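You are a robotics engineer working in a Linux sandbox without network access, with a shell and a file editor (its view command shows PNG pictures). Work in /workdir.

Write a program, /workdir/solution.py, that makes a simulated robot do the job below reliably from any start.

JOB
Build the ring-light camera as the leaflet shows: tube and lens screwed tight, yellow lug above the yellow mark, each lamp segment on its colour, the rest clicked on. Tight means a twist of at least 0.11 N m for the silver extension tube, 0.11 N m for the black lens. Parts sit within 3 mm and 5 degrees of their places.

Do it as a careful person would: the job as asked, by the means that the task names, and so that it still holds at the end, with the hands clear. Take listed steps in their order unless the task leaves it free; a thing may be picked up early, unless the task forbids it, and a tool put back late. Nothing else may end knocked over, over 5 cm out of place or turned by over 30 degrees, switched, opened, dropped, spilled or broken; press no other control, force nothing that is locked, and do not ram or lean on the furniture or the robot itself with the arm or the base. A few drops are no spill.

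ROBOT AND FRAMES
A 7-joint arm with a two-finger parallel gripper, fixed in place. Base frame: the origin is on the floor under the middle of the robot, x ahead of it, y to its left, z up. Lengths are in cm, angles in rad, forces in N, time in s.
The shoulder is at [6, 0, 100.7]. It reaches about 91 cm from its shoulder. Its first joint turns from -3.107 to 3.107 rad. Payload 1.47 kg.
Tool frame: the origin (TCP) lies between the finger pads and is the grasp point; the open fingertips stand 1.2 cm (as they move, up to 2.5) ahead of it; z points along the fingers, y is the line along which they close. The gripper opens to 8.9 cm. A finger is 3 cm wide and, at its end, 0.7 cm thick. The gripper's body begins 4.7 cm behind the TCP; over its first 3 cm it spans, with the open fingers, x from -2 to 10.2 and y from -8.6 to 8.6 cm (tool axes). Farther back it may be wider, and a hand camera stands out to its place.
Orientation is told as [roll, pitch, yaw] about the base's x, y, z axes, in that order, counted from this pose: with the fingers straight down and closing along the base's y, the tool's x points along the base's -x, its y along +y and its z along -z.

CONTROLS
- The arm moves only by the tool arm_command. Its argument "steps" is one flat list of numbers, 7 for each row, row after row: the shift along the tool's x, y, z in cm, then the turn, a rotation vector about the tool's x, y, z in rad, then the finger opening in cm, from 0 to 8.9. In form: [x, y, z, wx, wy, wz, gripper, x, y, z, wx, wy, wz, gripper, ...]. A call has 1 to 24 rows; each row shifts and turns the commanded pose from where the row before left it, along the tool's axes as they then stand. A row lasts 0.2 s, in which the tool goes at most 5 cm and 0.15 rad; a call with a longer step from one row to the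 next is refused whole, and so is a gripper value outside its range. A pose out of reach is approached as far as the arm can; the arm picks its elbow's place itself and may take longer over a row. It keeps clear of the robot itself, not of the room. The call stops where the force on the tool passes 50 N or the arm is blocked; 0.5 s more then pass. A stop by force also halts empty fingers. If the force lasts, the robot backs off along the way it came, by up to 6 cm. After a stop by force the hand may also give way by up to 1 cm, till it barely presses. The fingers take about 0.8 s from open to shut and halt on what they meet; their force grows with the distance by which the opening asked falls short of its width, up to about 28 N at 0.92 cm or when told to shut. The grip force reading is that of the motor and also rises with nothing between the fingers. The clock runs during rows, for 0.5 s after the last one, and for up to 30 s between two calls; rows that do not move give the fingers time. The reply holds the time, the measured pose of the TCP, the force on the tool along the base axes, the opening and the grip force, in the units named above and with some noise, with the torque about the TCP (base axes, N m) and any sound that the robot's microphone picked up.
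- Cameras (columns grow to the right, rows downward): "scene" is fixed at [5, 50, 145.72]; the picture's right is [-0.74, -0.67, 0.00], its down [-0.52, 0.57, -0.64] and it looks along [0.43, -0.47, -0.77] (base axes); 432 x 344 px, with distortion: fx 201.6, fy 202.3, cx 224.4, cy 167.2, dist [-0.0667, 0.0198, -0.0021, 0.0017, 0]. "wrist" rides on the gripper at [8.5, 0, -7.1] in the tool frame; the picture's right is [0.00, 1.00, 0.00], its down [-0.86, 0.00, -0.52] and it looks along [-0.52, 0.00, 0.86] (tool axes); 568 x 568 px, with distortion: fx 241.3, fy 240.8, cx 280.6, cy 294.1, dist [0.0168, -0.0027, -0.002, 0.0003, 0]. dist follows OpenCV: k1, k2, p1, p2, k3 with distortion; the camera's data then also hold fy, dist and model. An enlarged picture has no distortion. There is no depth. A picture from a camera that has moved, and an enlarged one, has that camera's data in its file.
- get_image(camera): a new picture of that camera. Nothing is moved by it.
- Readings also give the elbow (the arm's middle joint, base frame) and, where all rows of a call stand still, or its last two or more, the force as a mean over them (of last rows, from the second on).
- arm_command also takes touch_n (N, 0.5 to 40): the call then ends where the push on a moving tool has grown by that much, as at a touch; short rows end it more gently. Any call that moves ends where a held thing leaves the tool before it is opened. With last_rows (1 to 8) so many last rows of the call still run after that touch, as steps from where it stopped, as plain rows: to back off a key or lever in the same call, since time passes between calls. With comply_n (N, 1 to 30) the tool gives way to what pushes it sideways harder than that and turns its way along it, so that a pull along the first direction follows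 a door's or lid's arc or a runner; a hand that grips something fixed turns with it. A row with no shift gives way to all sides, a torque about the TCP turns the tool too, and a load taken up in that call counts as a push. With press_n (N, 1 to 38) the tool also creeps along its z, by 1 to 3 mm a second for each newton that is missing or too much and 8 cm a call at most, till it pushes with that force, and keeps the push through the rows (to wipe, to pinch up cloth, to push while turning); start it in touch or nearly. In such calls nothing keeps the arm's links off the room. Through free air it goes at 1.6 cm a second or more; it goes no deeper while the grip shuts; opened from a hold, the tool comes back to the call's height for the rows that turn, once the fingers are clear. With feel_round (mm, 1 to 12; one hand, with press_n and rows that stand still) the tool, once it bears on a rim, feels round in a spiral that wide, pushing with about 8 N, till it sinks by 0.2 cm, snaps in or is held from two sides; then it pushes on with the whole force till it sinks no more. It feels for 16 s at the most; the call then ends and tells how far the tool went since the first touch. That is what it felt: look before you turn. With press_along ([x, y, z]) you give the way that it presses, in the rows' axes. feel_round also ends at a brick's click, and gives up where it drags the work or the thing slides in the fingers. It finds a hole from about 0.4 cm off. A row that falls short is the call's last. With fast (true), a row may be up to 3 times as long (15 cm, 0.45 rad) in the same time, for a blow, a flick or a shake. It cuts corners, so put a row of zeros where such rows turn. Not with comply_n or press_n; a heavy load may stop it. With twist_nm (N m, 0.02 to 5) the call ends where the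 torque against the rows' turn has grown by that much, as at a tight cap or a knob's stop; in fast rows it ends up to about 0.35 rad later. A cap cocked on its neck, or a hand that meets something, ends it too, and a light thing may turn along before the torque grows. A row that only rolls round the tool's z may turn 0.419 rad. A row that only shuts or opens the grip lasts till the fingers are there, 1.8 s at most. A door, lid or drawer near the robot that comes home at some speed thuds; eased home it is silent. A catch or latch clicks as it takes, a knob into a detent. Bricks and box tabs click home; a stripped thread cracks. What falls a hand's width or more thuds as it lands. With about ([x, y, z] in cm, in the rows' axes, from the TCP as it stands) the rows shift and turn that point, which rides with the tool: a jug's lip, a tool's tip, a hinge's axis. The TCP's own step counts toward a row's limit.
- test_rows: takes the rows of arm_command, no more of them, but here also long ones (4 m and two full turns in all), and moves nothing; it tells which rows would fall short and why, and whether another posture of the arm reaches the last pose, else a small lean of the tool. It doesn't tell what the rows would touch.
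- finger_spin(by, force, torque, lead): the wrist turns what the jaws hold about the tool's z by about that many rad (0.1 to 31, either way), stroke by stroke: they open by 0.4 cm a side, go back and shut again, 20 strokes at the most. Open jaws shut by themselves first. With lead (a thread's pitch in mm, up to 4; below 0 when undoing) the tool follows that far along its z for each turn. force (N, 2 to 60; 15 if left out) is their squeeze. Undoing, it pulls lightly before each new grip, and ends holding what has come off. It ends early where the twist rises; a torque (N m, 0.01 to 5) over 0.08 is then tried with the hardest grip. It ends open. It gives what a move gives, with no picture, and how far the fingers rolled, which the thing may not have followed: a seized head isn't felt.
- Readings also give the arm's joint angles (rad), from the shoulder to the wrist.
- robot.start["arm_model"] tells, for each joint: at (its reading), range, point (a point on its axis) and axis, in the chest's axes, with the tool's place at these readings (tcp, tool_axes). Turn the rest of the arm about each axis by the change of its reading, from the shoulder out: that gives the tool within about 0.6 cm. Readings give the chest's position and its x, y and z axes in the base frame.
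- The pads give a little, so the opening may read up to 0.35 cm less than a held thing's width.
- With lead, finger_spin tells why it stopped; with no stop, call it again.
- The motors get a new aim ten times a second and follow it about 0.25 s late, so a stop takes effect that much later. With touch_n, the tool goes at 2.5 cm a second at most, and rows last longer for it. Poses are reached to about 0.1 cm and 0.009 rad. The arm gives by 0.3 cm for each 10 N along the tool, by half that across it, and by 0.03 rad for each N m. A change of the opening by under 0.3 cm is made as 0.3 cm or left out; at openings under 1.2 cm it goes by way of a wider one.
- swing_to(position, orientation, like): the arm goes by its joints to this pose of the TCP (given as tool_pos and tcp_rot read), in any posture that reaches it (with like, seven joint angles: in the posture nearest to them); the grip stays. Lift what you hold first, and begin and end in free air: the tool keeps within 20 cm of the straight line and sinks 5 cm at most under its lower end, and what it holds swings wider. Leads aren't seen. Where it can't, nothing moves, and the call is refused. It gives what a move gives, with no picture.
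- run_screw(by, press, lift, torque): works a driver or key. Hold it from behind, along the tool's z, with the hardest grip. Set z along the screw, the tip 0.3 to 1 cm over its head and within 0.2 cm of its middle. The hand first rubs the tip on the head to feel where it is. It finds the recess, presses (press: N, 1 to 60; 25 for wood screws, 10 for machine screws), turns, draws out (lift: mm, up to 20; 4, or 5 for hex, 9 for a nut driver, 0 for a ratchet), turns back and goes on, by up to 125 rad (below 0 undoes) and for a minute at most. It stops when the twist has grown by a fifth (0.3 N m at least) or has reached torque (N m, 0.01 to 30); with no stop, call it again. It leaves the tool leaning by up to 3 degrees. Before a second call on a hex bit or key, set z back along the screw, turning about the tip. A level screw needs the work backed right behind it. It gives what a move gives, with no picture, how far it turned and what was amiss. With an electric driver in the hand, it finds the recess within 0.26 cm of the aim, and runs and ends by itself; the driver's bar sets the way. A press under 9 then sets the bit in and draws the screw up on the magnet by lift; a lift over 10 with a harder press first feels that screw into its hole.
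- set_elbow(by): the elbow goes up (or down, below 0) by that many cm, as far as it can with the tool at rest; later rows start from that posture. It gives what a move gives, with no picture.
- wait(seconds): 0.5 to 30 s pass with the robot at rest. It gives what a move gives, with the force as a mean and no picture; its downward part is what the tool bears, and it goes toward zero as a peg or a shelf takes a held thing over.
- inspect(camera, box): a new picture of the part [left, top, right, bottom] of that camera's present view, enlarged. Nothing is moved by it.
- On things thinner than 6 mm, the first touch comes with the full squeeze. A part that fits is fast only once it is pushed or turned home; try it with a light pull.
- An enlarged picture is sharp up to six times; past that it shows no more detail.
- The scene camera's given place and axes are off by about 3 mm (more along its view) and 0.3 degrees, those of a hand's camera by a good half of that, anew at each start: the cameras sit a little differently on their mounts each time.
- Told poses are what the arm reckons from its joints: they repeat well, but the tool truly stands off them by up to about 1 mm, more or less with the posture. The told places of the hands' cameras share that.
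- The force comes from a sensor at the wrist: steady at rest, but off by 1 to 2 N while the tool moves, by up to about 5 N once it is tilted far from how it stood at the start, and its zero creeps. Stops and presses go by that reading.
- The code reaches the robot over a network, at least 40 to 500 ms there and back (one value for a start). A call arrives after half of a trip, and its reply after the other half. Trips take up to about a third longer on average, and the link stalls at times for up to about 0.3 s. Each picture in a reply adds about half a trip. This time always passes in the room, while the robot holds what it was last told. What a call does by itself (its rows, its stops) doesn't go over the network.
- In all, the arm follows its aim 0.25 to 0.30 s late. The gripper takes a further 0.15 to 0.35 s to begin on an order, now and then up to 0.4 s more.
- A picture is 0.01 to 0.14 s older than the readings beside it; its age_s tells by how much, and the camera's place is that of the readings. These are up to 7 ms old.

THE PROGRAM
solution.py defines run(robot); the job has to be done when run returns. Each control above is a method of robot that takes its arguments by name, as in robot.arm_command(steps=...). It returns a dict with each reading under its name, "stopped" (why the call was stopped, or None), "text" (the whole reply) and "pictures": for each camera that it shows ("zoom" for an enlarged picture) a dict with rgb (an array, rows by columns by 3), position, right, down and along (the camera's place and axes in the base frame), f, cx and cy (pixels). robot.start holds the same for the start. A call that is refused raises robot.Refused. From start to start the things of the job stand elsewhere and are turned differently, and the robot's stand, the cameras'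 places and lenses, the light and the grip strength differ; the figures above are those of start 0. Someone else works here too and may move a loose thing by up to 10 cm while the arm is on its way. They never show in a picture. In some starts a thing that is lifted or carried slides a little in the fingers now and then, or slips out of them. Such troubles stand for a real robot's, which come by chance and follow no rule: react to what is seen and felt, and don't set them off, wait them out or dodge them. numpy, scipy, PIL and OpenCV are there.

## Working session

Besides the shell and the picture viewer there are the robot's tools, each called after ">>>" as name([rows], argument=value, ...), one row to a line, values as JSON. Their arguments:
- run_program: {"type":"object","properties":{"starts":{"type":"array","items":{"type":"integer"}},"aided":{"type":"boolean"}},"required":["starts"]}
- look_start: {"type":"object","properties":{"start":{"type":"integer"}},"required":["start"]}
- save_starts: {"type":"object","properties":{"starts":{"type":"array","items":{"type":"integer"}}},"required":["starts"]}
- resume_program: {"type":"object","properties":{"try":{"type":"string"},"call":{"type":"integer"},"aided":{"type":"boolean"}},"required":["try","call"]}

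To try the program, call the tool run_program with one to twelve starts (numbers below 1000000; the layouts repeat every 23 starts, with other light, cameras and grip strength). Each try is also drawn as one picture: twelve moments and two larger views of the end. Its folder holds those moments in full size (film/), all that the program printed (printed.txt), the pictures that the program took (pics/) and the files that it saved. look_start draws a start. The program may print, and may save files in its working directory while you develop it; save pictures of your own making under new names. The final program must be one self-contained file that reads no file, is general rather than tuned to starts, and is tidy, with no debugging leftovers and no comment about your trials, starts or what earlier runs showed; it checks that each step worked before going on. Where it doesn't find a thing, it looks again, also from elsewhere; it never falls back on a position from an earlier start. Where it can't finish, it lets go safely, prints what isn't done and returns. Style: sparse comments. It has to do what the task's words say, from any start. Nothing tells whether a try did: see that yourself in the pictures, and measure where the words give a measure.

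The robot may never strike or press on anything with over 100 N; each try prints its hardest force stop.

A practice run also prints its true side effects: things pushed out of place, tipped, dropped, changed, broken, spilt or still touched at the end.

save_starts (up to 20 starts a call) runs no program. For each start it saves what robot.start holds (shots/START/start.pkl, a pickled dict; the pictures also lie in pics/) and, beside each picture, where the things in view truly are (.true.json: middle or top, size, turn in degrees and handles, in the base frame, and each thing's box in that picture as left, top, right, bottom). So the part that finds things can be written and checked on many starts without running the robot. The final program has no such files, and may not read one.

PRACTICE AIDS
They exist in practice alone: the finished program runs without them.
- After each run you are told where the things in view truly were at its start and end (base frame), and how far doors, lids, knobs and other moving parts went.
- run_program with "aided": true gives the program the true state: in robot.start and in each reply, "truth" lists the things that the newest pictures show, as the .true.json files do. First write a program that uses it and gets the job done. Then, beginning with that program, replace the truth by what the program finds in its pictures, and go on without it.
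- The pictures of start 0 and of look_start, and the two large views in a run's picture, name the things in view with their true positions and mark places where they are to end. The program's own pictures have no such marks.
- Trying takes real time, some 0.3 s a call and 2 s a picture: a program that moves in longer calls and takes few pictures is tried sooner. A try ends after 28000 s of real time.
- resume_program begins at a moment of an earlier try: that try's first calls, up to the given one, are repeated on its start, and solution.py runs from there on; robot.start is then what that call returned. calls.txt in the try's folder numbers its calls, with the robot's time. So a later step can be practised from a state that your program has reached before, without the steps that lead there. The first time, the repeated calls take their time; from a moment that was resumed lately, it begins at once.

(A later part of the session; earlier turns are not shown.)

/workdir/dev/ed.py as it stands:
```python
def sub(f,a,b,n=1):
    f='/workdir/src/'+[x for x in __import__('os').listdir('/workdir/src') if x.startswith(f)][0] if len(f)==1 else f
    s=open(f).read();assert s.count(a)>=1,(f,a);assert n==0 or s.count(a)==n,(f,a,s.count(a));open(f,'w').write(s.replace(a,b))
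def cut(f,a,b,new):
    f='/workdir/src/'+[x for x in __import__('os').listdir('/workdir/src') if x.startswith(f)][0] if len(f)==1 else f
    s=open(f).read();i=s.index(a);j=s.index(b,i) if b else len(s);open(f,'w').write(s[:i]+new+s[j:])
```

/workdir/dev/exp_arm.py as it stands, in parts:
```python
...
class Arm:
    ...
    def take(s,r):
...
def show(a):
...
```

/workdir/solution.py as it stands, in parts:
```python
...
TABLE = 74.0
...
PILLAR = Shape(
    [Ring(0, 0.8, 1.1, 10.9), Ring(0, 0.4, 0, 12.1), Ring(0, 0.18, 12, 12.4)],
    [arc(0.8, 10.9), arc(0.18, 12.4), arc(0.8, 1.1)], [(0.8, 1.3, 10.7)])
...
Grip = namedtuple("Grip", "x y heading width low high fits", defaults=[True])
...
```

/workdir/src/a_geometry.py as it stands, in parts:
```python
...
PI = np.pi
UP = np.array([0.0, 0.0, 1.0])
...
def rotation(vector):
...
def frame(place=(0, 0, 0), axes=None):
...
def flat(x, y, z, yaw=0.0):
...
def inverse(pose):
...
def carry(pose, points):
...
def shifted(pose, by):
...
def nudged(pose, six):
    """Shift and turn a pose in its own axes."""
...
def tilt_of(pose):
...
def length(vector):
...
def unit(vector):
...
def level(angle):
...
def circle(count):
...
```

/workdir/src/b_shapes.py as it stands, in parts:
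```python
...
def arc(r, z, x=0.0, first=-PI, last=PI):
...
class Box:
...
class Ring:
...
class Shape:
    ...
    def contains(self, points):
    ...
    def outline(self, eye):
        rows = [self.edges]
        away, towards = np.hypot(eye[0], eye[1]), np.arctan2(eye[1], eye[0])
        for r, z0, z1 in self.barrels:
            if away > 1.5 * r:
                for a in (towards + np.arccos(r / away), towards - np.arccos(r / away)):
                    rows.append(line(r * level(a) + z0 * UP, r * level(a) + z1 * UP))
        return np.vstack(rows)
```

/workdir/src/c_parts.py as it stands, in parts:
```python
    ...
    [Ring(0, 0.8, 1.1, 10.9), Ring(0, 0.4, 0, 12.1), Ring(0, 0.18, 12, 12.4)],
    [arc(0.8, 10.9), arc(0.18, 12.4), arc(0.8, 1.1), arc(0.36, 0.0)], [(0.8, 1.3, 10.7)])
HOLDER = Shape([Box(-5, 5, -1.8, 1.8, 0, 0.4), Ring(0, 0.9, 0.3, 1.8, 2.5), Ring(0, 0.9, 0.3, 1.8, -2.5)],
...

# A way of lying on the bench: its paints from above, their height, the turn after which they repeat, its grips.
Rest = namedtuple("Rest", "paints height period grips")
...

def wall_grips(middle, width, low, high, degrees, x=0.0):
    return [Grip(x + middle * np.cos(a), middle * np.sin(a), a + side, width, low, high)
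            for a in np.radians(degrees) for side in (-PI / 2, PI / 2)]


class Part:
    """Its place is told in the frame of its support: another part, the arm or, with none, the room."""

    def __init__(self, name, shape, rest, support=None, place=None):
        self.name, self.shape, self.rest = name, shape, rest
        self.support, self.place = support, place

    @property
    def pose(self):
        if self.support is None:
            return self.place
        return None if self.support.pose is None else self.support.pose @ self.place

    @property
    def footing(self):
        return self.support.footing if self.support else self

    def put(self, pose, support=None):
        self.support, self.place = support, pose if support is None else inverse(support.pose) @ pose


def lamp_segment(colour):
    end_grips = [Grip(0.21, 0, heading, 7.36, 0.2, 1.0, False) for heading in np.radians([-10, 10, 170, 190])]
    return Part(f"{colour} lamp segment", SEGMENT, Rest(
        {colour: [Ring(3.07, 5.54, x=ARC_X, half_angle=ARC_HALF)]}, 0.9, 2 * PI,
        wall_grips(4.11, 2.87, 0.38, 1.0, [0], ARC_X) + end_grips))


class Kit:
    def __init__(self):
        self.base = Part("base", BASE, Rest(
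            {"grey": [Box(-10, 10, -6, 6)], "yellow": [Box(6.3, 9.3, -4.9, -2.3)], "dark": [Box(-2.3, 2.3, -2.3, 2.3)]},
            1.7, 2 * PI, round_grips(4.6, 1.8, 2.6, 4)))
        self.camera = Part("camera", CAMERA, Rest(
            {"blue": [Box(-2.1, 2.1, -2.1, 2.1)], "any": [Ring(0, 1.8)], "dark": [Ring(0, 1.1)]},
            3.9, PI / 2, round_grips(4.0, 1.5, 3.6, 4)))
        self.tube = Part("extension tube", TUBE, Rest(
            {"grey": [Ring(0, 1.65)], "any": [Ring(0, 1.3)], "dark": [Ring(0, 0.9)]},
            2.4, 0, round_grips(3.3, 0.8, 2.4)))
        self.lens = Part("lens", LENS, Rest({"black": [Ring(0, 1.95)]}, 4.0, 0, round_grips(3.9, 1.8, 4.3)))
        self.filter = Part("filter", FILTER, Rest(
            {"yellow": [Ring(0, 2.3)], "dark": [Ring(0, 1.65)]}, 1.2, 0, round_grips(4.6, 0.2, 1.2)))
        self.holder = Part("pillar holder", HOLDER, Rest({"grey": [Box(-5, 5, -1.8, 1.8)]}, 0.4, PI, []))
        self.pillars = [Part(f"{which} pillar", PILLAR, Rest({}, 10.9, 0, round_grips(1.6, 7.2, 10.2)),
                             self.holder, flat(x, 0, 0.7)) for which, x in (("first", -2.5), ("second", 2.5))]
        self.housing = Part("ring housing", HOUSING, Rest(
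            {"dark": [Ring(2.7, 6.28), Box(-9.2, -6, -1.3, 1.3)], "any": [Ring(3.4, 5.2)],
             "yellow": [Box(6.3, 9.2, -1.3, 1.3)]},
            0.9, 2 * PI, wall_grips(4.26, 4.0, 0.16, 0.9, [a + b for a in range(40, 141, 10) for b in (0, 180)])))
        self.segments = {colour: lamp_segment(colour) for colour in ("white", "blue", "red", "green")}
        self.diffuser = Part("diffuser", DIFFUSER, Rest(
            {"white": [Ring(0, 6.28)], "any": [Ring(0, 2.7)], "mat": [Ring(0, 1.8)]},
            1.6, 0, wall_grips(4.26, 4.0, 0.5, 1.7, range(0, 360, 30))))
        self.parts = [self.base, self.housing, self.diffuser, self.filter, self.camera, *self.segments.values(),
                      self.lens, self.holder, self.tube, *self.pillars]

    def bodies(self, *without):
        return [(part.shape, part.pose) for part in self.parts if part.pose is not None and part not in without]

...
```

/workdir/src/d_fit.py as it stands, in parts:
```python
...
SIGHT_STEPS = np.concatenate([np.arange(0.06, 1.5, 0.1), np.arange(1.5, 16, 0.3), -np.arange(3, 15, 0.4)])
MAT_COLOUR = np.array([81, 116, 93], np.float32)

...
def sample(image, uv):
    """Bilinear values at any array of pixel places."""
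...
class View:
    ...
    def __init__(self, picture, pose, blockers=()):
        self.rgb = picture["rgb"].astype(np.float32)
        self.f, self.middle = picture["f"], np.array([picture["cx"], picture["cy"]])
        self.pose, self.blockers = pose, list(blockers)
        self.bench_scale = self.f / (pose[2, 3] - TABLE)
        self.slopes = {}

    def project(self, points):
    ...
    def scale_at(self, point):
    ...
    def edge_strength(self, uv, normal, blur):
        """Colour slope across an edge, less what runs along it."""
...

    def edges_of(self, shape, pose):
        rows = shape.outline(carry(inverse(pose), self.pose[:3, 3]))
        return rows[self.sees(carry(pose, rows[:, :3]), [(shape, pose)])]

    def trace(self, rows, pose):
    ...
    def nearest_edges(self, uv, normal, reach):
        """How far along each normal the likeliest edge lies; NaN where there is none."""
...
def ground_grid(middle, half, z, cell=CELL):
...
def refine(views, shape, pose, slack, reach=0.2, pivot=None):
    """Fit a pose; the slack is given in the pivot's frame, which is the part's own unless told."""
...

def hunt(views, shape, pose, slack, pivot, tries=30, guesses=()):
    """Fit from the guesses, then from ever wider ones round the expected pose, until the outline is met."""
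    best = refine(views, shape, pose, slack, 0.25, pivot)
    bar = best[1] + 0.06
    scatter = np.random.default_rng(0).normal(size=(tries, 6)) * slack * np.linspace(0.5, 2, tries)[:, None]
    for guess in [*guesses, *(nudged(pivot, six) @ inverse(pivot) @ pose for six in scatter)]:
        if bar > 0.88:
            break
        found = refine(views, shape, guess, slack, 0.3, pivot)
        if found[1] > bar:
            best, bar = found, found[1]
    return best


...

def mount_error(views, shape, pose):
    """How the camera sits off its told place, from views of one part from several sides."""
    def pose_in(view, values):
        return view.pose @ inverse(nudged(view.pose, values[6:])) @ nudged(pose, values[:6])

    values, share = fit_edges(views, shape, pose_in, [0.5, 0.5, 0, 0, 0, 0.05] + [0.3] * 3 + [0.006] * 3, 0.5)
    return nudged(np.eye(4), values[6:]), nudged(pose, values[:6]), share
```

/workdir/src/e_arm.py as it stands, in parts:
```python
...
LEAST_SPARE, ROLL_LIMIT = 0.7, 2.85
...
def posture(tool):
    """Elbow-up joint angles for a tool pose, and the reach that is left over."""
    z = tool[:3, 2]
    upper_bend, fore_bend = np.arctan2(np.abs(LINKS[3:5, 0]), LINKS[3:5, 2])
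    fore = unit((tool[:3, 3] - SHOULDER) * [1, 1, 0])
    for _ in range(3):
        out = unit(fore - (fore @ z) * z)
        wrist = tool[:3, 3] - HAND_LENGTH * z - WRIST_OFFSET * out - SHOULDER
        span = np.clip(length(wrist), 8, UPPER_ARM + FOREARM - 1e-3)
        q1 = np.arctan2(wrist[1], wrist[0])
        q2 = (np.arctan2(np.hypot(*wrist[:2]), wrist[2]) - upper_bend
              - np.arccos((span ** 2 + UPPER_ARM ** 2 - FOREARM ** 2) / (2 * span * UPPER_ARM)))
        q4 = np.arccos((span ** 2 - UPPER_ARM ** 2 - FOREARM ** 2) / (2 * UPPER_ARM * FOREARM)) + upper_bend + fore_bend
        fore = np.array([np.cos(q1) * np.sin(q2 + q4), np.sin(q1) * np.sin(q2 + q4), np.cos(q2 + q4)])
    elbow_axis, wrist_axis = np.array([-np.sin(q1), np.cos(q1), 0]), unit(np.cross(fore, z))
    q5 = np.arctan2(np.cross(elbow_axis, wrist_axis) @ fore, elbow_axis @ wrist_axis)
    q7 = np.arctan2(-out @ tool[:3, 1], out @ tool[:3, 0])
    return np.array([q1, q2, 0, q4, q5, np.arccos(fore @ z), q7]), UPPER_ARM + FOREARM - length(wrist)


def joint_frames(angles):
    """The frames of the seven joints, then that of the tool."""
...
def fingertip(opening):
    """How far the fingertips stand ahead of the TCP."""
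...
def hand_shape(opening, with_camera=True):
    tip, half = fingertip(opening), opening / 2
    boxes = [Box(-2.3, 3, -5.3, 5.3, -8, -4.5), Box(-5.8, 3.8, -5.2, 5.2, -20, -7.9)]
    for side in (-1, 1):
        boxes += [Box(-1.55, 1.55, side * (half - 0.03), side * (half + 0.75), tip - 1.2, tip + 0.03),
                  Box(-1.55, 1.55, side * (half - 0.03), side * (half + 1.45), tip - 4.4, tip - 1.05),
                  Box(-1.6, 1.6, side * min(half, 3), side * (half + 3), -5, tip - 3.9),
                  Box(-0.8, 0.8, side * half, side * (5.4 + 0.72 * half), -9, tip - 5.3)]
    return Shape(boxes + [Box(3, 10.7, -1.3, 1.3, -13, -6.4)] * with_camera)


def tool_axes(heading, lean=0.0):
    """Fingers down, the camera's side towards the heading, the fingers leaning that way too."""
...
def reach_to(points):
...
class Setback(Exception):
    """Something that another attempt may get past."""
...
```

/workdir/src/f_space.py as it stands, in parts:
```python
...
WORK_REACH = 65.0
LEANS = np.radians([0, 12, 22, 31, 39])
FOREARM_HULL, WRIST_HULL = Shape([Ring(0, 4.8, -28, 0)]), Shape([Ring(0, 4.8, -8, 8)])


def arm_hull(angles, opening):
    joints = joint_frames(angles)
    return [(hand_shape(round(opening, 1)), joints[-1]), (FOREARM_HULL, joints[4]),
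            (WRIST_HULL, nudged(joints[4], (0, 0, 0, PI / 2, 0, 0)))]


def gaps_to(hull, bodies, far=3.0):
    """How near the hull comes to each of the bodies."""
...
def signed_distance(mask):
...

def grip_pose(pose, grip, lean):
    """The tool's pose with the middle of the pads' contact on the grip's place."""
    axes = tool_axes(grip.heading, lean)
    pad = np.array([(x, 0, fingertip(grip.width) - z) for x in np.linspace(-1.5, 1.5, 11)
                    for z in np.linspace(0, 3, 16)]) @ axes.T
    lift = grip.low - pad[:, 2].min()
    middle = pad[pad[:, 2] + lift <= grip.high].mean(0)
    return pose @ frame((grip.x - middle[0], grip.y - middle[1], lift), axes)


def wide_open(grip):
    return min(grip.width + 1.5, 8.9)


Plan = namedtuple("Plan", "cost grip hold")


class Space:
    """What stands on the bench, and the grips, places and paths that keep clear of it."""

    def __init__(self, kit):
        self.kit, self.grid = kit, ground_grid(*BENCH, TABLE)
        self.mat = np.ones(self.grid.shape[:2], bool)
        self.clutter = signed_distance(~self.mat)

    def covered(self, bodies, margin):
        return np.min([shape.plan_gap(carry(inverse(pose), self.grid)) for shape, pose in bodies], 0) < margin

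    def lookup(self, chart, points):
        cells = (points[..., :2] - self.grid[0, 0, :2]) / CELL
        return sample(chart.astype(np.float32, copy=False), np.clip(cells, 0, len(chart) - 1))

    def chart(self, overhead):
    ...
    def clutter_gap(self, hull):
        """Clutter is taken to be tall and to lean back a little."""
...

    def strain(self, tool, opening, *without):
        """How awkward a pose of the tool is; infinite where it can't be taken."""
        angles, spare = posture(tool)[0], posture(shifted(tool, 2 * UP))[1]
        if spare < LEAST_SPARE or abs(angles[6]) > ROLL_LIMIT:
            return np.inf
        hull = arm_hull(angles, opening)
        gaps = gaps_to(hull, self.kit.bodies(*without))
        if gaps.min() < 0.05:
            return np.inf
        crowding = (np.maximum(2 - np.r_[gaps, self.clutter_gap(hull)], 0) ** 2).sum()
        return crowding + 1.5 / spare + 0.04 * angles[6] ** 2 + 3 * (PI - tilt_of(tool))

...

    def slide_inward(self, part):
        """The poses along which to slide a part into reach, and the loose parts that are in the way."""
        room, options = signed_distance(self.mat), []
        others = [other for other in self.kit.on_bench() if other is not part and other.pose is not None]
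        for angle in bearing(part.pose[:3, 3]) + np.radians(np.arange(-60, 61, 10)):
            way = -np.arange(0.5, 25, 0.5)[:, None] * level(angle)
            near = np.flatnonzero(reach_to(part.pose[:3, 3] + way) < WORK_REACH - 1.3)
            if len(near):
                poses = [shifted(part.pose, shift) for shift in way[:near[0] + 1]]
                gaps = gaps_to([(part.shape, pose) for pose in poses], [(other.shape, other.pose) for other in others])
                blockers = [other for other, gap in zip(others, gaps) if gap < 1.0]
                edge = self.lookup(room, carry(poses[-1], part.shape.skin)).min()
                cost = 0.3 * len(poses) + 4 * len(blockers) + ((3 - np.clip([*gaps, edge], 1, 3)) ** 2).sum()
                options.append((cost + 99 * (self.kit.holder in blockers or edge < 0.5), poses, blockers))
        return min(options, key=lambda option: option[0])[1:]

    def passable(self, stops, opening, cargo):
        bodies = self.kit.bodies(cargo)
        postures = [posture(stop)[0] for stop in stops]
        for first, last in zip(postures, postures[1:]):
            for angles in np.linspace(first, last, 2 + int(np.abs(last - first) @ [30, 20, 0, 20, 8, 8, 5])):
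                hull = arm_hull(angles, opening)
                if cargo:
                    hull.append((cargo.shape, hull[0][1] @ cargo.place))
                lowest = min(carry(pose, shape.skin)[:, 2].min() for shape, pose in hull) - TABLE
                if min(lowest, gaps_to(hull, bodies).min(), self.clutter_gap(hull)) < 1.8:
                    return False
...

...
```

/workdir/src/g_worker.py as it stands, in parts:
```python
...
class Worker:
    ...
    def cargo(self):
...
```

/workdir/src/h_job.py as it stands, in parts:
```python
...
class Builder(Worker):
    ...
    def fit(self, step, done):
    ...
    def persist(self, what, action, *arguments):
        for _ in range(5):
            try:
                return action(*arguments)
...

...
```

```bash
cd /workdir/dev && python - <<'E'
from ed import *
sub('c',"[arc(0.8, 10.9), arc(0.18, 12.4), arc(0.8, 1.1), arc(0.36, 0.0)], [(0.8, 1.3, 10.7)])",
        "[arc(0.8, 10.9), arc(0.8, 1.1)] * 3 + [arc(0.18, 12.4), arc(0.36, 0.0)],\n    [(0.8, 1.3, 10.7), (0.4, 11, 12), (0.4, 0.2, 1)])")
cut('c',"# A way of lying","def wall_grips",'''# How a part rests on the bench: its paints from above, their height, the turn after which they repeat, its grips,
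# and its attitudes, in ranks from the best to the worst.
Rest = namedtuple("Rest", "paints height period grips lies", defaults=[[[np.eye(3)]]])


def lies(sides):
    """Upright, on one of its sides, upside down."""
    return [[rotation(pitch * level(a - PI / 2)) for a in circle(count)]
            for pitch, count in ((0, 1), (PI / 2, sides), (PI, 1))]


def round_grips(width, low, high, count=12):
    return [Grip(0, 0, a, width, low, high) for a in circle(count)]


''')
cut('c',"class Part:","def lamp_segment",'''class Part:
    """Its place is told in the frame of its support: another part, the arm or, with none, the room.
    A part that is astray may lie anywhere near that place, and any way up."""

    def __init__(self, name, shape, rest, support=None, place=None):
        self.name, self.shape, self.rest = name, shape, rest
        self.support, self.place, self.astray = support, place, False

    @property
    def pose(self):
        if self.support is None:
            return self.place
        return None if self.support.pose is None else self.support.pose @ self.place

    @property
    def middle(self):
        return carry(self.pose, self.shape.middle)

    @property
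    def stack(self):
        """The part and those under it."""
        return [self] + getattr(self.support, "stack", [])

    def put(self, pose, support=None):
        self.support, self.place = support, pose if support is None else inverse(support.pose) @ pose

    def attitudes(self):
        """All the ways in which it may lie, close enough together for an edge fit to go on from one."""
        step = np.clip(0.9 / max(self.shape.radius, 0.6 * self.shape.height), 0.1, 0.3)
        steepest = PI if any(len(rank) > 1 for rank in self.rest.lies) or len(self.rest.lies) > 1 else 0.6
        return [rotation(pitch * level(a)) @ rotation(spin * UP)
                for pitch in np.linspace(0, steepest, 2 * round(steepest / step / 2) + 1)
                for a in circle(1 + round(2 * PI * np.sin(pitch) / step))
                for spin in np.arange(0, self.rest.period or step, step)]


''')
sub('c',"ARC_X) + end_grips))","ARC_X) + end_grips, lies(1)))")
sub('c',"round_grips(4.0, 1.5, 3.6, 4)))","round_grips(4.0, 1.5, 3.6, 4), lies(4)))")
sub('c',"round_grips(3.3, 0.8, 2.4)))","round_grips(3.3, 0.8, 2.4), lies(12)))")
sub('c','''Rest({"black": [Ring(0, 1.95)]}, 4.0, 0, round_grips(3.9, 1.8, 4.3)))''','''Rest(\n            {"black": [Ring(0, 1.95)]}, 4.0, 0, round_grips(3.9, 1.8, 4.3), lies(12)))''')
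sub('c',"round_grips(4.6, 0.2, 1.2)))","round_grips(4.6, 0.2, 1.2), lies(12)))")
cut('c',"        self.pillars = ","        self.housing =",'''        self.pillars = [Part(f"{which} pillar", PILLAR, Rest({}, 10.9, 0, round_grips(1.6, 7.2, 10.2), lies(12)[1:2]),
                             self.holder, flat(x, 0, 0.7)) for which, x in (("first", -2.5), ("second", 2.5))]
''')
cut('c',"    def bodies(self",None,'''    def bodies(self, without=None):
        return [(part.shape, part.pose) for part in self.parts if part.pose is not None and without not in part.stack]

    def on_bench(self):
        return [part for part in self.parts if part.support is None and not part.astray]
''')

sub('b',"        return np.vstack(rows)\n",'''        return np.vstack(rows)

    @lru_cache(maxsize=2048)
    def facing(self, eye):
        """Some of the outline that the shape itself doesn't hide from the eye."""
        rows = self.outline(eye)
        rays = rows[:, None, :3] + unit(eye - rows[:, :3])[:, None] * np.geomspace(0.06, 6, 24)[:, None]
        rows = rows[~self.contains(rays).any(1)]
        return rows[::1 + len(rows) // 90]


def gap_from(bodies, points):
    return np.min([shape.gap(carry(inverse(pose), points)) for shape, pose in bodies], 0)


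def heights(shape, pose):
    return carry(pose, shape.skin)[:, 2]
''')

sub('d',"        self.slopes = {}\n","        self.slopes, self.charts = {}, {}\n")
sub('d',"    def edges_of(self, shape, pose):",'''    def edge_chart(self, pitch):
        """For each direction, how near an edge is, in cells of so many pixels; busy places count less."""
        if pitch not in self.charts:
            uv = np.stack(np.meshgrid(*(np.arange(0, side, pitch / 2) for side in self.rgb.shape[1::-1])), -1)
            strengths = [self.edge_strength(uv, level(a / 2)[:2], pitch / 4) for a in circle(DIRECTIONS)]
            near = np.array([cv2.GaussianBlur(cv2.dilate(each ** 2 / (each ** 2 + 9), np.ones((4, 4))), (0, 0), 1.3)
                             for each in strengths])[:, ::2, ::2]
            self.charts[pitch] = np.pad(near - 0.6 * near.mean(0), [(0, 0), (0, 80), (0, 80)])
        return self.charts[pitch]

    def oddness(self, size):
        """How many edges lie round each pixel, with those on known parts counting little."""
        pitch = 3.0
        edges = self.edge_chart(pitch).max(0)
        weight = np.ones_like(edges)
        for shape, pose in self.blockers[1:]:
            corners = self.project(carry(pose, shape.skin)) / pitch
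            cv2.fillConvexPoly(weight, cv2.convexHull(corners.clip(-2000, 2000).astype(np.int32)), 0.2)
        edges = cv2.GaussianBlur(edges ** 2 * cv2.erode(weight, np.ones((7, 7))), (0, 0), size * self.bench_scale / pitch)
        return cv2.resize(edges, None, fx=pitch, fy=pitch)

    def edges_of(self, shape, pose):''')
sub('d',"MAT_COLOUR =","DIRECTIONS = 12\nMAT_COLOUR =")
cut('d',"def hunt(","def mount_error",'''def sweep(views, shape, attitudes, places):
    """Each attitude with the shape's middle at the place where its outline meets most edges; the best come first."""
    centre, scores = places.mean(0), np.zeros((len(attitudes), len(places)), np.float32)
    poses = [frame(centre - axes @ shape.middle, axes) for axes in attitudes]
    for view in views:
        pitch, origin = np.ceil(0.3 * view.scale_at(centre)) / 2, view.project(centre)
        chart = view.edge_chart(pitch)
        strides = [1, chart.shape[2]]
        cells, back = np.unique(np.rint(view.project(places) / pitch).astype(int) @ strides, return_inverse=True)
        for score, pose in zip(scores, poses):
            eye = carry(inverse(pose), view.pose[:3, 3])
            uv, normal = view.trace(shape.facing(tuple(np.round(eye / 4) * 4)), pose)
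            layers = np.rint(np.arctan2(normal[:, 1], normal[:, 0]) / PI * DIRECTIONS).astype(int) % DIRECTIONS
            offsets = np.rint((uv - origin) / pitch).astype(int) @ strides + layers * chart[0].size
            score += chart.take(offsets[:, None] + cells, mode="clip").mean(0)[back]
    return [shifted(poses[i], places[scores[i].argmax()] - centre) for i in np.argsort(-scores.max(1))]


def hunt(view, shape, pose, slack, roam, pivot):
    """Fit from the expected pose and, where that is doubtful, from the best guesses within roam of it."""
    best = refine([view], shape, pose, slack, 0.25, pivot)
    if best[1] > 0.85:
        return best
    scatter = np.random.default_rng(0).uniform(-1, 1, (3000, 6)) * roam
    attitudes = [rotation(pivot[:3, :3] @ turn) @ pose[:3, :3] for turn in scatter[:200, 3:]]
    guesses = sweep([view], shape, attitudes, carry(pose, shape.middle) + scatter[:, :3] @ pivot[:3, :3].T)
    fits = [refine([view], shape, guess, slack, 0.25, pivot) for guess in guesses[:4] + guesses[4:40:6]]
    return max([best] + [fit for fit in fits if fit[1] > best[1] + 0.1], key=lambda fit: fit[1])


def evidence(views, shape, pose, bodies):
    """How many points of the outline meet edges that aren't those of other bodies, and how many points show."""
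    met = shown = 0
    for view in views:
        close, _ = refine([view], shape, pose, [0.03] * 3 + [0.01] * 3, 0.1)
        rows = view.edges_of(shape, close)
        offsets, _ = view.nearest_edges(*view.trace(rows, close), 1.5)
        met += np.sum((np.abs(offsets) < 1.3) & (gap_from(bodies, carry(pose, rows[:, :3])) > 0.12))
        shown += len(rows)
    return met * (heights(shape, pose).min() > TABLE - 0.35), shown


def recognise(views, part, centre, bodies):
    """The likeliest pose of a part that lies any way up near the centre, and the share of its outline that says so."""
    shape, steps = part.shape, np.arange(-3, 3.1, 0.3)
    places = centre + np.array(list(product(steps, repeat=3)))
    places = places[(length(places - centre) < 3.3) & (places[:, 2] > TABLE + 0.3) & (gap_from(bodies, places) > 0)]
    guesses, fits = {}, []
    for guess in sweep(views, shape, part.attitudes(), places):
        guesses.setdefault(tuple(np.round(2 * guess[:3, 2])), guess)
    guesses = list(guesses.values())[:8]
    guesses += [nudged(guess, (0, 0, shape.height, PI, 0, 0)) for guess in guesses[:2]]
    for guess in guesses:
        slack = [0.4, 0.4, 0.4, 0.2, 0.2, min(part.rest.period, 0.2)]
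        pose, _ = refine(views, shape, guess, slack, 0.35, guess @ frame(shape.middle))
        met, shown = evidence(views, shape, pose, bodies)
        fits.append((met - 0.5 * shown, pose, met / (shown + 20)))
    return max(fits, key=lambda fit: fit[0])[1:]


def suspects(views, part, point, bodies):
    """Places round a point where something unknown may lie, the oddest first."""
    places = np.vstack([ground_grid(point, 14, z, 1).reshape(-1, 3) for z in TABLE + np.arange(1, 17)])
    gaps = gap_from(bodies, places)
    places = places[(gaps > 0) & (np.minimum(gaps, places[:, 2] - TABLE) < 3.1)]
    promise = np.min([sample(view.oddness(0.5 + 0.5 * part.shape.radius), view.project(places)) for view in views], 0)
    for _ in range(10):
        yield point
        promise[length(places - point) < 3.5] = 0
        point = places[promise.argmax()]


''')

cut('f',"def grip_pose(","Plan = ",'''def wide_open(grip):
    return min(grip.width + 1.5, 8.9)


def upright(pose):
    return tilt_of(pose) < 0.05


def grip_pose(shape, pose, grip, lean, bite):
    """The tool's pose with the middle of the pads' contact on the grip's place; a bite under 1 is shallower."""
    across = pose[:3, :3] @ level(grip.heading + PI / 2)
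    ahead = unit(np.cross(across, UP))
    centre, half = carry(pose, (grip.x, grip.y, (grip.low + grip.high) / 2)), (grip.high - grip.low) / 2
    depth = bite * min(half, centre[2] - heights(shape, pose).min() - 0.16)
    axes = tool_axes(0, lean)
    pad = (PAD + fingertip(grip.width) * UP) @ axes.T
    lift = -depth - pad[:, 2].min()
    middle = pad[pad[:, 2] + lift <= depth + 0.01].mean(0)
    return frame(centre, np.stack([ahead, across, np.cross(ahead, across)], 1)) @ frame((-middle[0], 0, lift), axes)


''')
sub('f',"LEANS = np.radians([0, 12, 22, 31, 39])\n","""LEANS, ALL_LEANS = np.radians([0, 12, 22, 31, 39]), np.radians([-38, -30, -20, -10, 0, 10, 20, 31, 42, 52, 60])
PAD = np.array(list(product(np.linspace(-1.5, 1.5, 16), [0], np.linspace(-3, 0, 16))))
""")
cut('f',"    def strain(","    def slide_inward",'''    def strain(self, tool, opening, part):
        """How awkward a pose of the tool at a part is; infinite where it can't be taken."""
        if not handy(tool):
            return np.inf
        angles, spare = posture(tool)[0], posture(shifted(tool, 2 * UP))[1]
        if spare < LEAST_SPARE or abs(angles[6]) > ROLL_LIMIT or abs(angles[4]) > 1.7 or angles[5] < 0.2:
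            return np.inf
        hull = arm_hull(tool, angles, opening)
        gaps = gaps_to(hull, self.kit.bodies(part))
        if min(gaps.min(), heights(*hull[0]).min() - TABLE) < 0.05:
            return np.inf
        crowding = (np.maximum(2 - np.r_[gaps, self.clutter_gap(hull)], 0) ** 2).sum()
        return crowding + 1.5 / spare + 0.04 * angles[6] ** 2 + angles[4] ** 2 + 3 * (PI - tilt_of(tool))

    def easiest(self, part, goals, hold, opening):
        """Of several poses for a held part, the one that strains least, and that strain."""
        costs = [self.strain(goal @ inverse(hold), opening, part) for goal in goals]
        return int(np.argmin(costs)), min(costs)

    def pickups(self, part, pose, to_fit=False):
        """The ways to grip a part that lies at this pose, the easiest first."""
        ways = product(part.rest.grips, LEANS if upright(pose) else ALL_LEANS, (1, 0.3))
        if to_fit and part not in self.kit.pillars:
            ways = [(grip, 0, 1) for grip in part.rest.grips if grip.fits and upright(pose)]
        plans = []
        for grip, lean, bite in ways:
            tool = grip_pose(part.shape, pose, grip, lean, bite)
            plans.append(Plan(self.strain(tool, wide_open(grip), part) + 20 * (1 - bite), grip, inverse(tool) @ pose))
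        return sorted((plan for plan in plans if plan.cost < np.inf), key=lambda plan: plan.cost)

    def plan(self, part, pickups, goals):
        """The best of the pickups for bringing the part to one of the goals."""
        best = Plan(np.inf, None, None)
        for cost, grip, hold in pickups:
            if cost < best.cost:
                cost += self.easiest(part, goals, hold, grip.width + 0.9)[1]
            if cost < best.cost:
                best = Plan(cost, grip, hold)
        return best

    def free_spots(self, part, lie, reserved=()):
        """Poses on the bare mat within easy reach, the roomiest and nearest first."""
        room = signed_distance(self.mat & ~self.covered([*self.kit.bodies(part), *reserved], 0))
        places = self.grid[::5, ::5].reshape(-1, 3)
        places = places[(np.abs(reach_to(places) - 50) < 21) & (self.lookup(room, places) > 2)]
        trip = length(places - part.pose[:3, 3]) + length(places - self.kit.base.pose[:3, 3])
        farthest, widest = (62, 3) if upright(part.pose) else (50, 8)
        spots = []
        for pose in laid(part.shape, [lie], (0, 0, 0)):
            gap = self.lookup(room, places[:, None] + carry(pose, part.shape.skin[::2])).min(1)
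            cost = 0.04 * trip + 0.15 * np.maximum(reach_to(places) - farthest, 0) - np.minimum(gap, widest)
            spots += [(cost[i], pose, places[i]) for i in np.flatnonzero(gap > 0.8)]
        return (shifted(pose, place) for _, pose, place in sorted(spots, key=lambda spot: spot[0])[:1500])

    def prospect(self, part, spot, goals, better):
        """The strain of going on from a spot: to one of the goals, or else to a better way of lying."""
        cost = self.plan(part, self.pickups(part, spot, True), goals or [spot]).cost
        if cost == np.inf and better:
            cost = self.plan(part, self.pickups(part, spot), laid(part.shape, better, (*spot[:2, 3], TABLE))).cost
        return cost

    def relocation(self, part, pickups, goals, reserved):
        """A pickup and a spot for it, with the part as near to upright as the hand can turn it."""
        for better, rank in zip([[], *part.rest.lies], part.rest.lies):
            ways = [(plan, lie) for plan, lie in product(pickups, rank) if handy(frame(axes=lie) @ inverse(plan.hold))]
            for plan, lie in ways[:4]:
                options = []
                for spot in self.free_spots(part, lie, reserved):
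                    cost = self.strain(spot @ inverse(plan.hold), wide_open(plan.grip), part)
                    if cost < np.inf:
                        cost += self.prospect(part, spot, goals, better)
                    if cost < np.inf:
                        options.append((cost + 0.03 * len(options), spot))
                    if len(options) > 40:
                        break
                if options:
                    return plan, min(options, key=lambda option: option[0])[1]
        raise Setback(f"there is no way to move the {part.name}")

''')
sub('f',"def upright(pose):","""def handy(tool):
    \"\"\"Whether the tool points down steeply enough to work over the bench.\"\"\"
    return tool[2, 2] < 0 and abs(tool[2, 1]) < 0.6 and -0.66 < tool[2, 0] < 0.89


def laid(shape, attitudes, place):
    \"\"\"Poses in which the shape rests at a place, turned every way.\"\"\"
    poses = [frame(axes=rotation(yaw * UP) @ axes) for axes, yaw in product(attitudes, circle(12))]
    return [shifted(pose, place - heights(shape, pose).min() * UP) for pose in poses]


def upright(pose):""")
sub('f',"""def arm_hull(angles, opening):
    joints = joint_frames(angles)
    return [(hand_shape(round(opening, 1)), joints[-1]), (FOREARM_HULL, joints[4]),
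            (WRIST_HULL, nudged(joints[4], (0, 0, 0, PI / 2, 0, 0)))]""","""def arm_hull(tool, angles, opening):
    wrist = joint_frames(angles)[4]
    return [(hand_shape(round(opening, 1)), tool), (FOREARM_HULL, wrist),
            (WRIST_HULL, nudged(wrist, (0, 0, 0, PI / 2, 0, 0)))]""")
cut('f',"                hull = arm_hull(angles, opening)\n                if cargo","                if min(lowest",'''                tool = joint_frames(angles)[-1]
                hull = arm_hull(tool, angles, opening)
                if cargo:
                    hull.append((cargo.shape, shifted(tool @ cargo.place, -0.1 * cargo.shape.height * UP)))
                lowest = min(heights(*body).min() for body in hull) - TABLE
''')
sub('e',"    for _ in range(3):\n        out =","    for _ in range(5):\n        out =")
sub('e',"boxes = [Box(-2.3, 3, -5.3, 5.3, -8, -4.5)","boxes = [Box(-2.3, 3, -5.3, 5.3, -8, -4.5)")
E
grep -n "hand_shape\|\.footing\|bodies(" ../src/*.py | cut -c1-150
```

```text
../src/c_parts.py:150:    def bodies(self, without=None):
../src/e_arm.py:59:def hand_shape(opening, with_camera=True):
../src/e_arm.py:206:        hand = hand_shape(round(arm.opening, 1), False), arm.pose
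../src/f_space.py:15:    return [(hand_shape(round(opening, 1)), tool), (FOREARM_HULL, wrist),
../src/f_space.py:91:        mat = cv2.morphologyEx(mat, cv2.MORPH_OPEN, np.ones((3, 3))) | self.covered(self.kit.bodies(), 1.2)
../src/f_space.py:110:        gaps = gaps_to(hull, self.kit.bodies(part))
../src/f_space.py:144:        room = signed_distance(self.mat & ~self.covered([*self.kit.bodies(part), *reserved], 0))
../src/f_space.py:198:        bodies = self.kit.bodies(cargo)
../src/g_worker.py:39:        return self.eye.look(self.kit.bodies(part), carry(part.pose, 0.6 * shape.height * UP),
../src/g_worker.py:67:                view.blockers = hand + self.kit.bodies(part)
../src/h_job.py:52:            self.find(part.footing)
```

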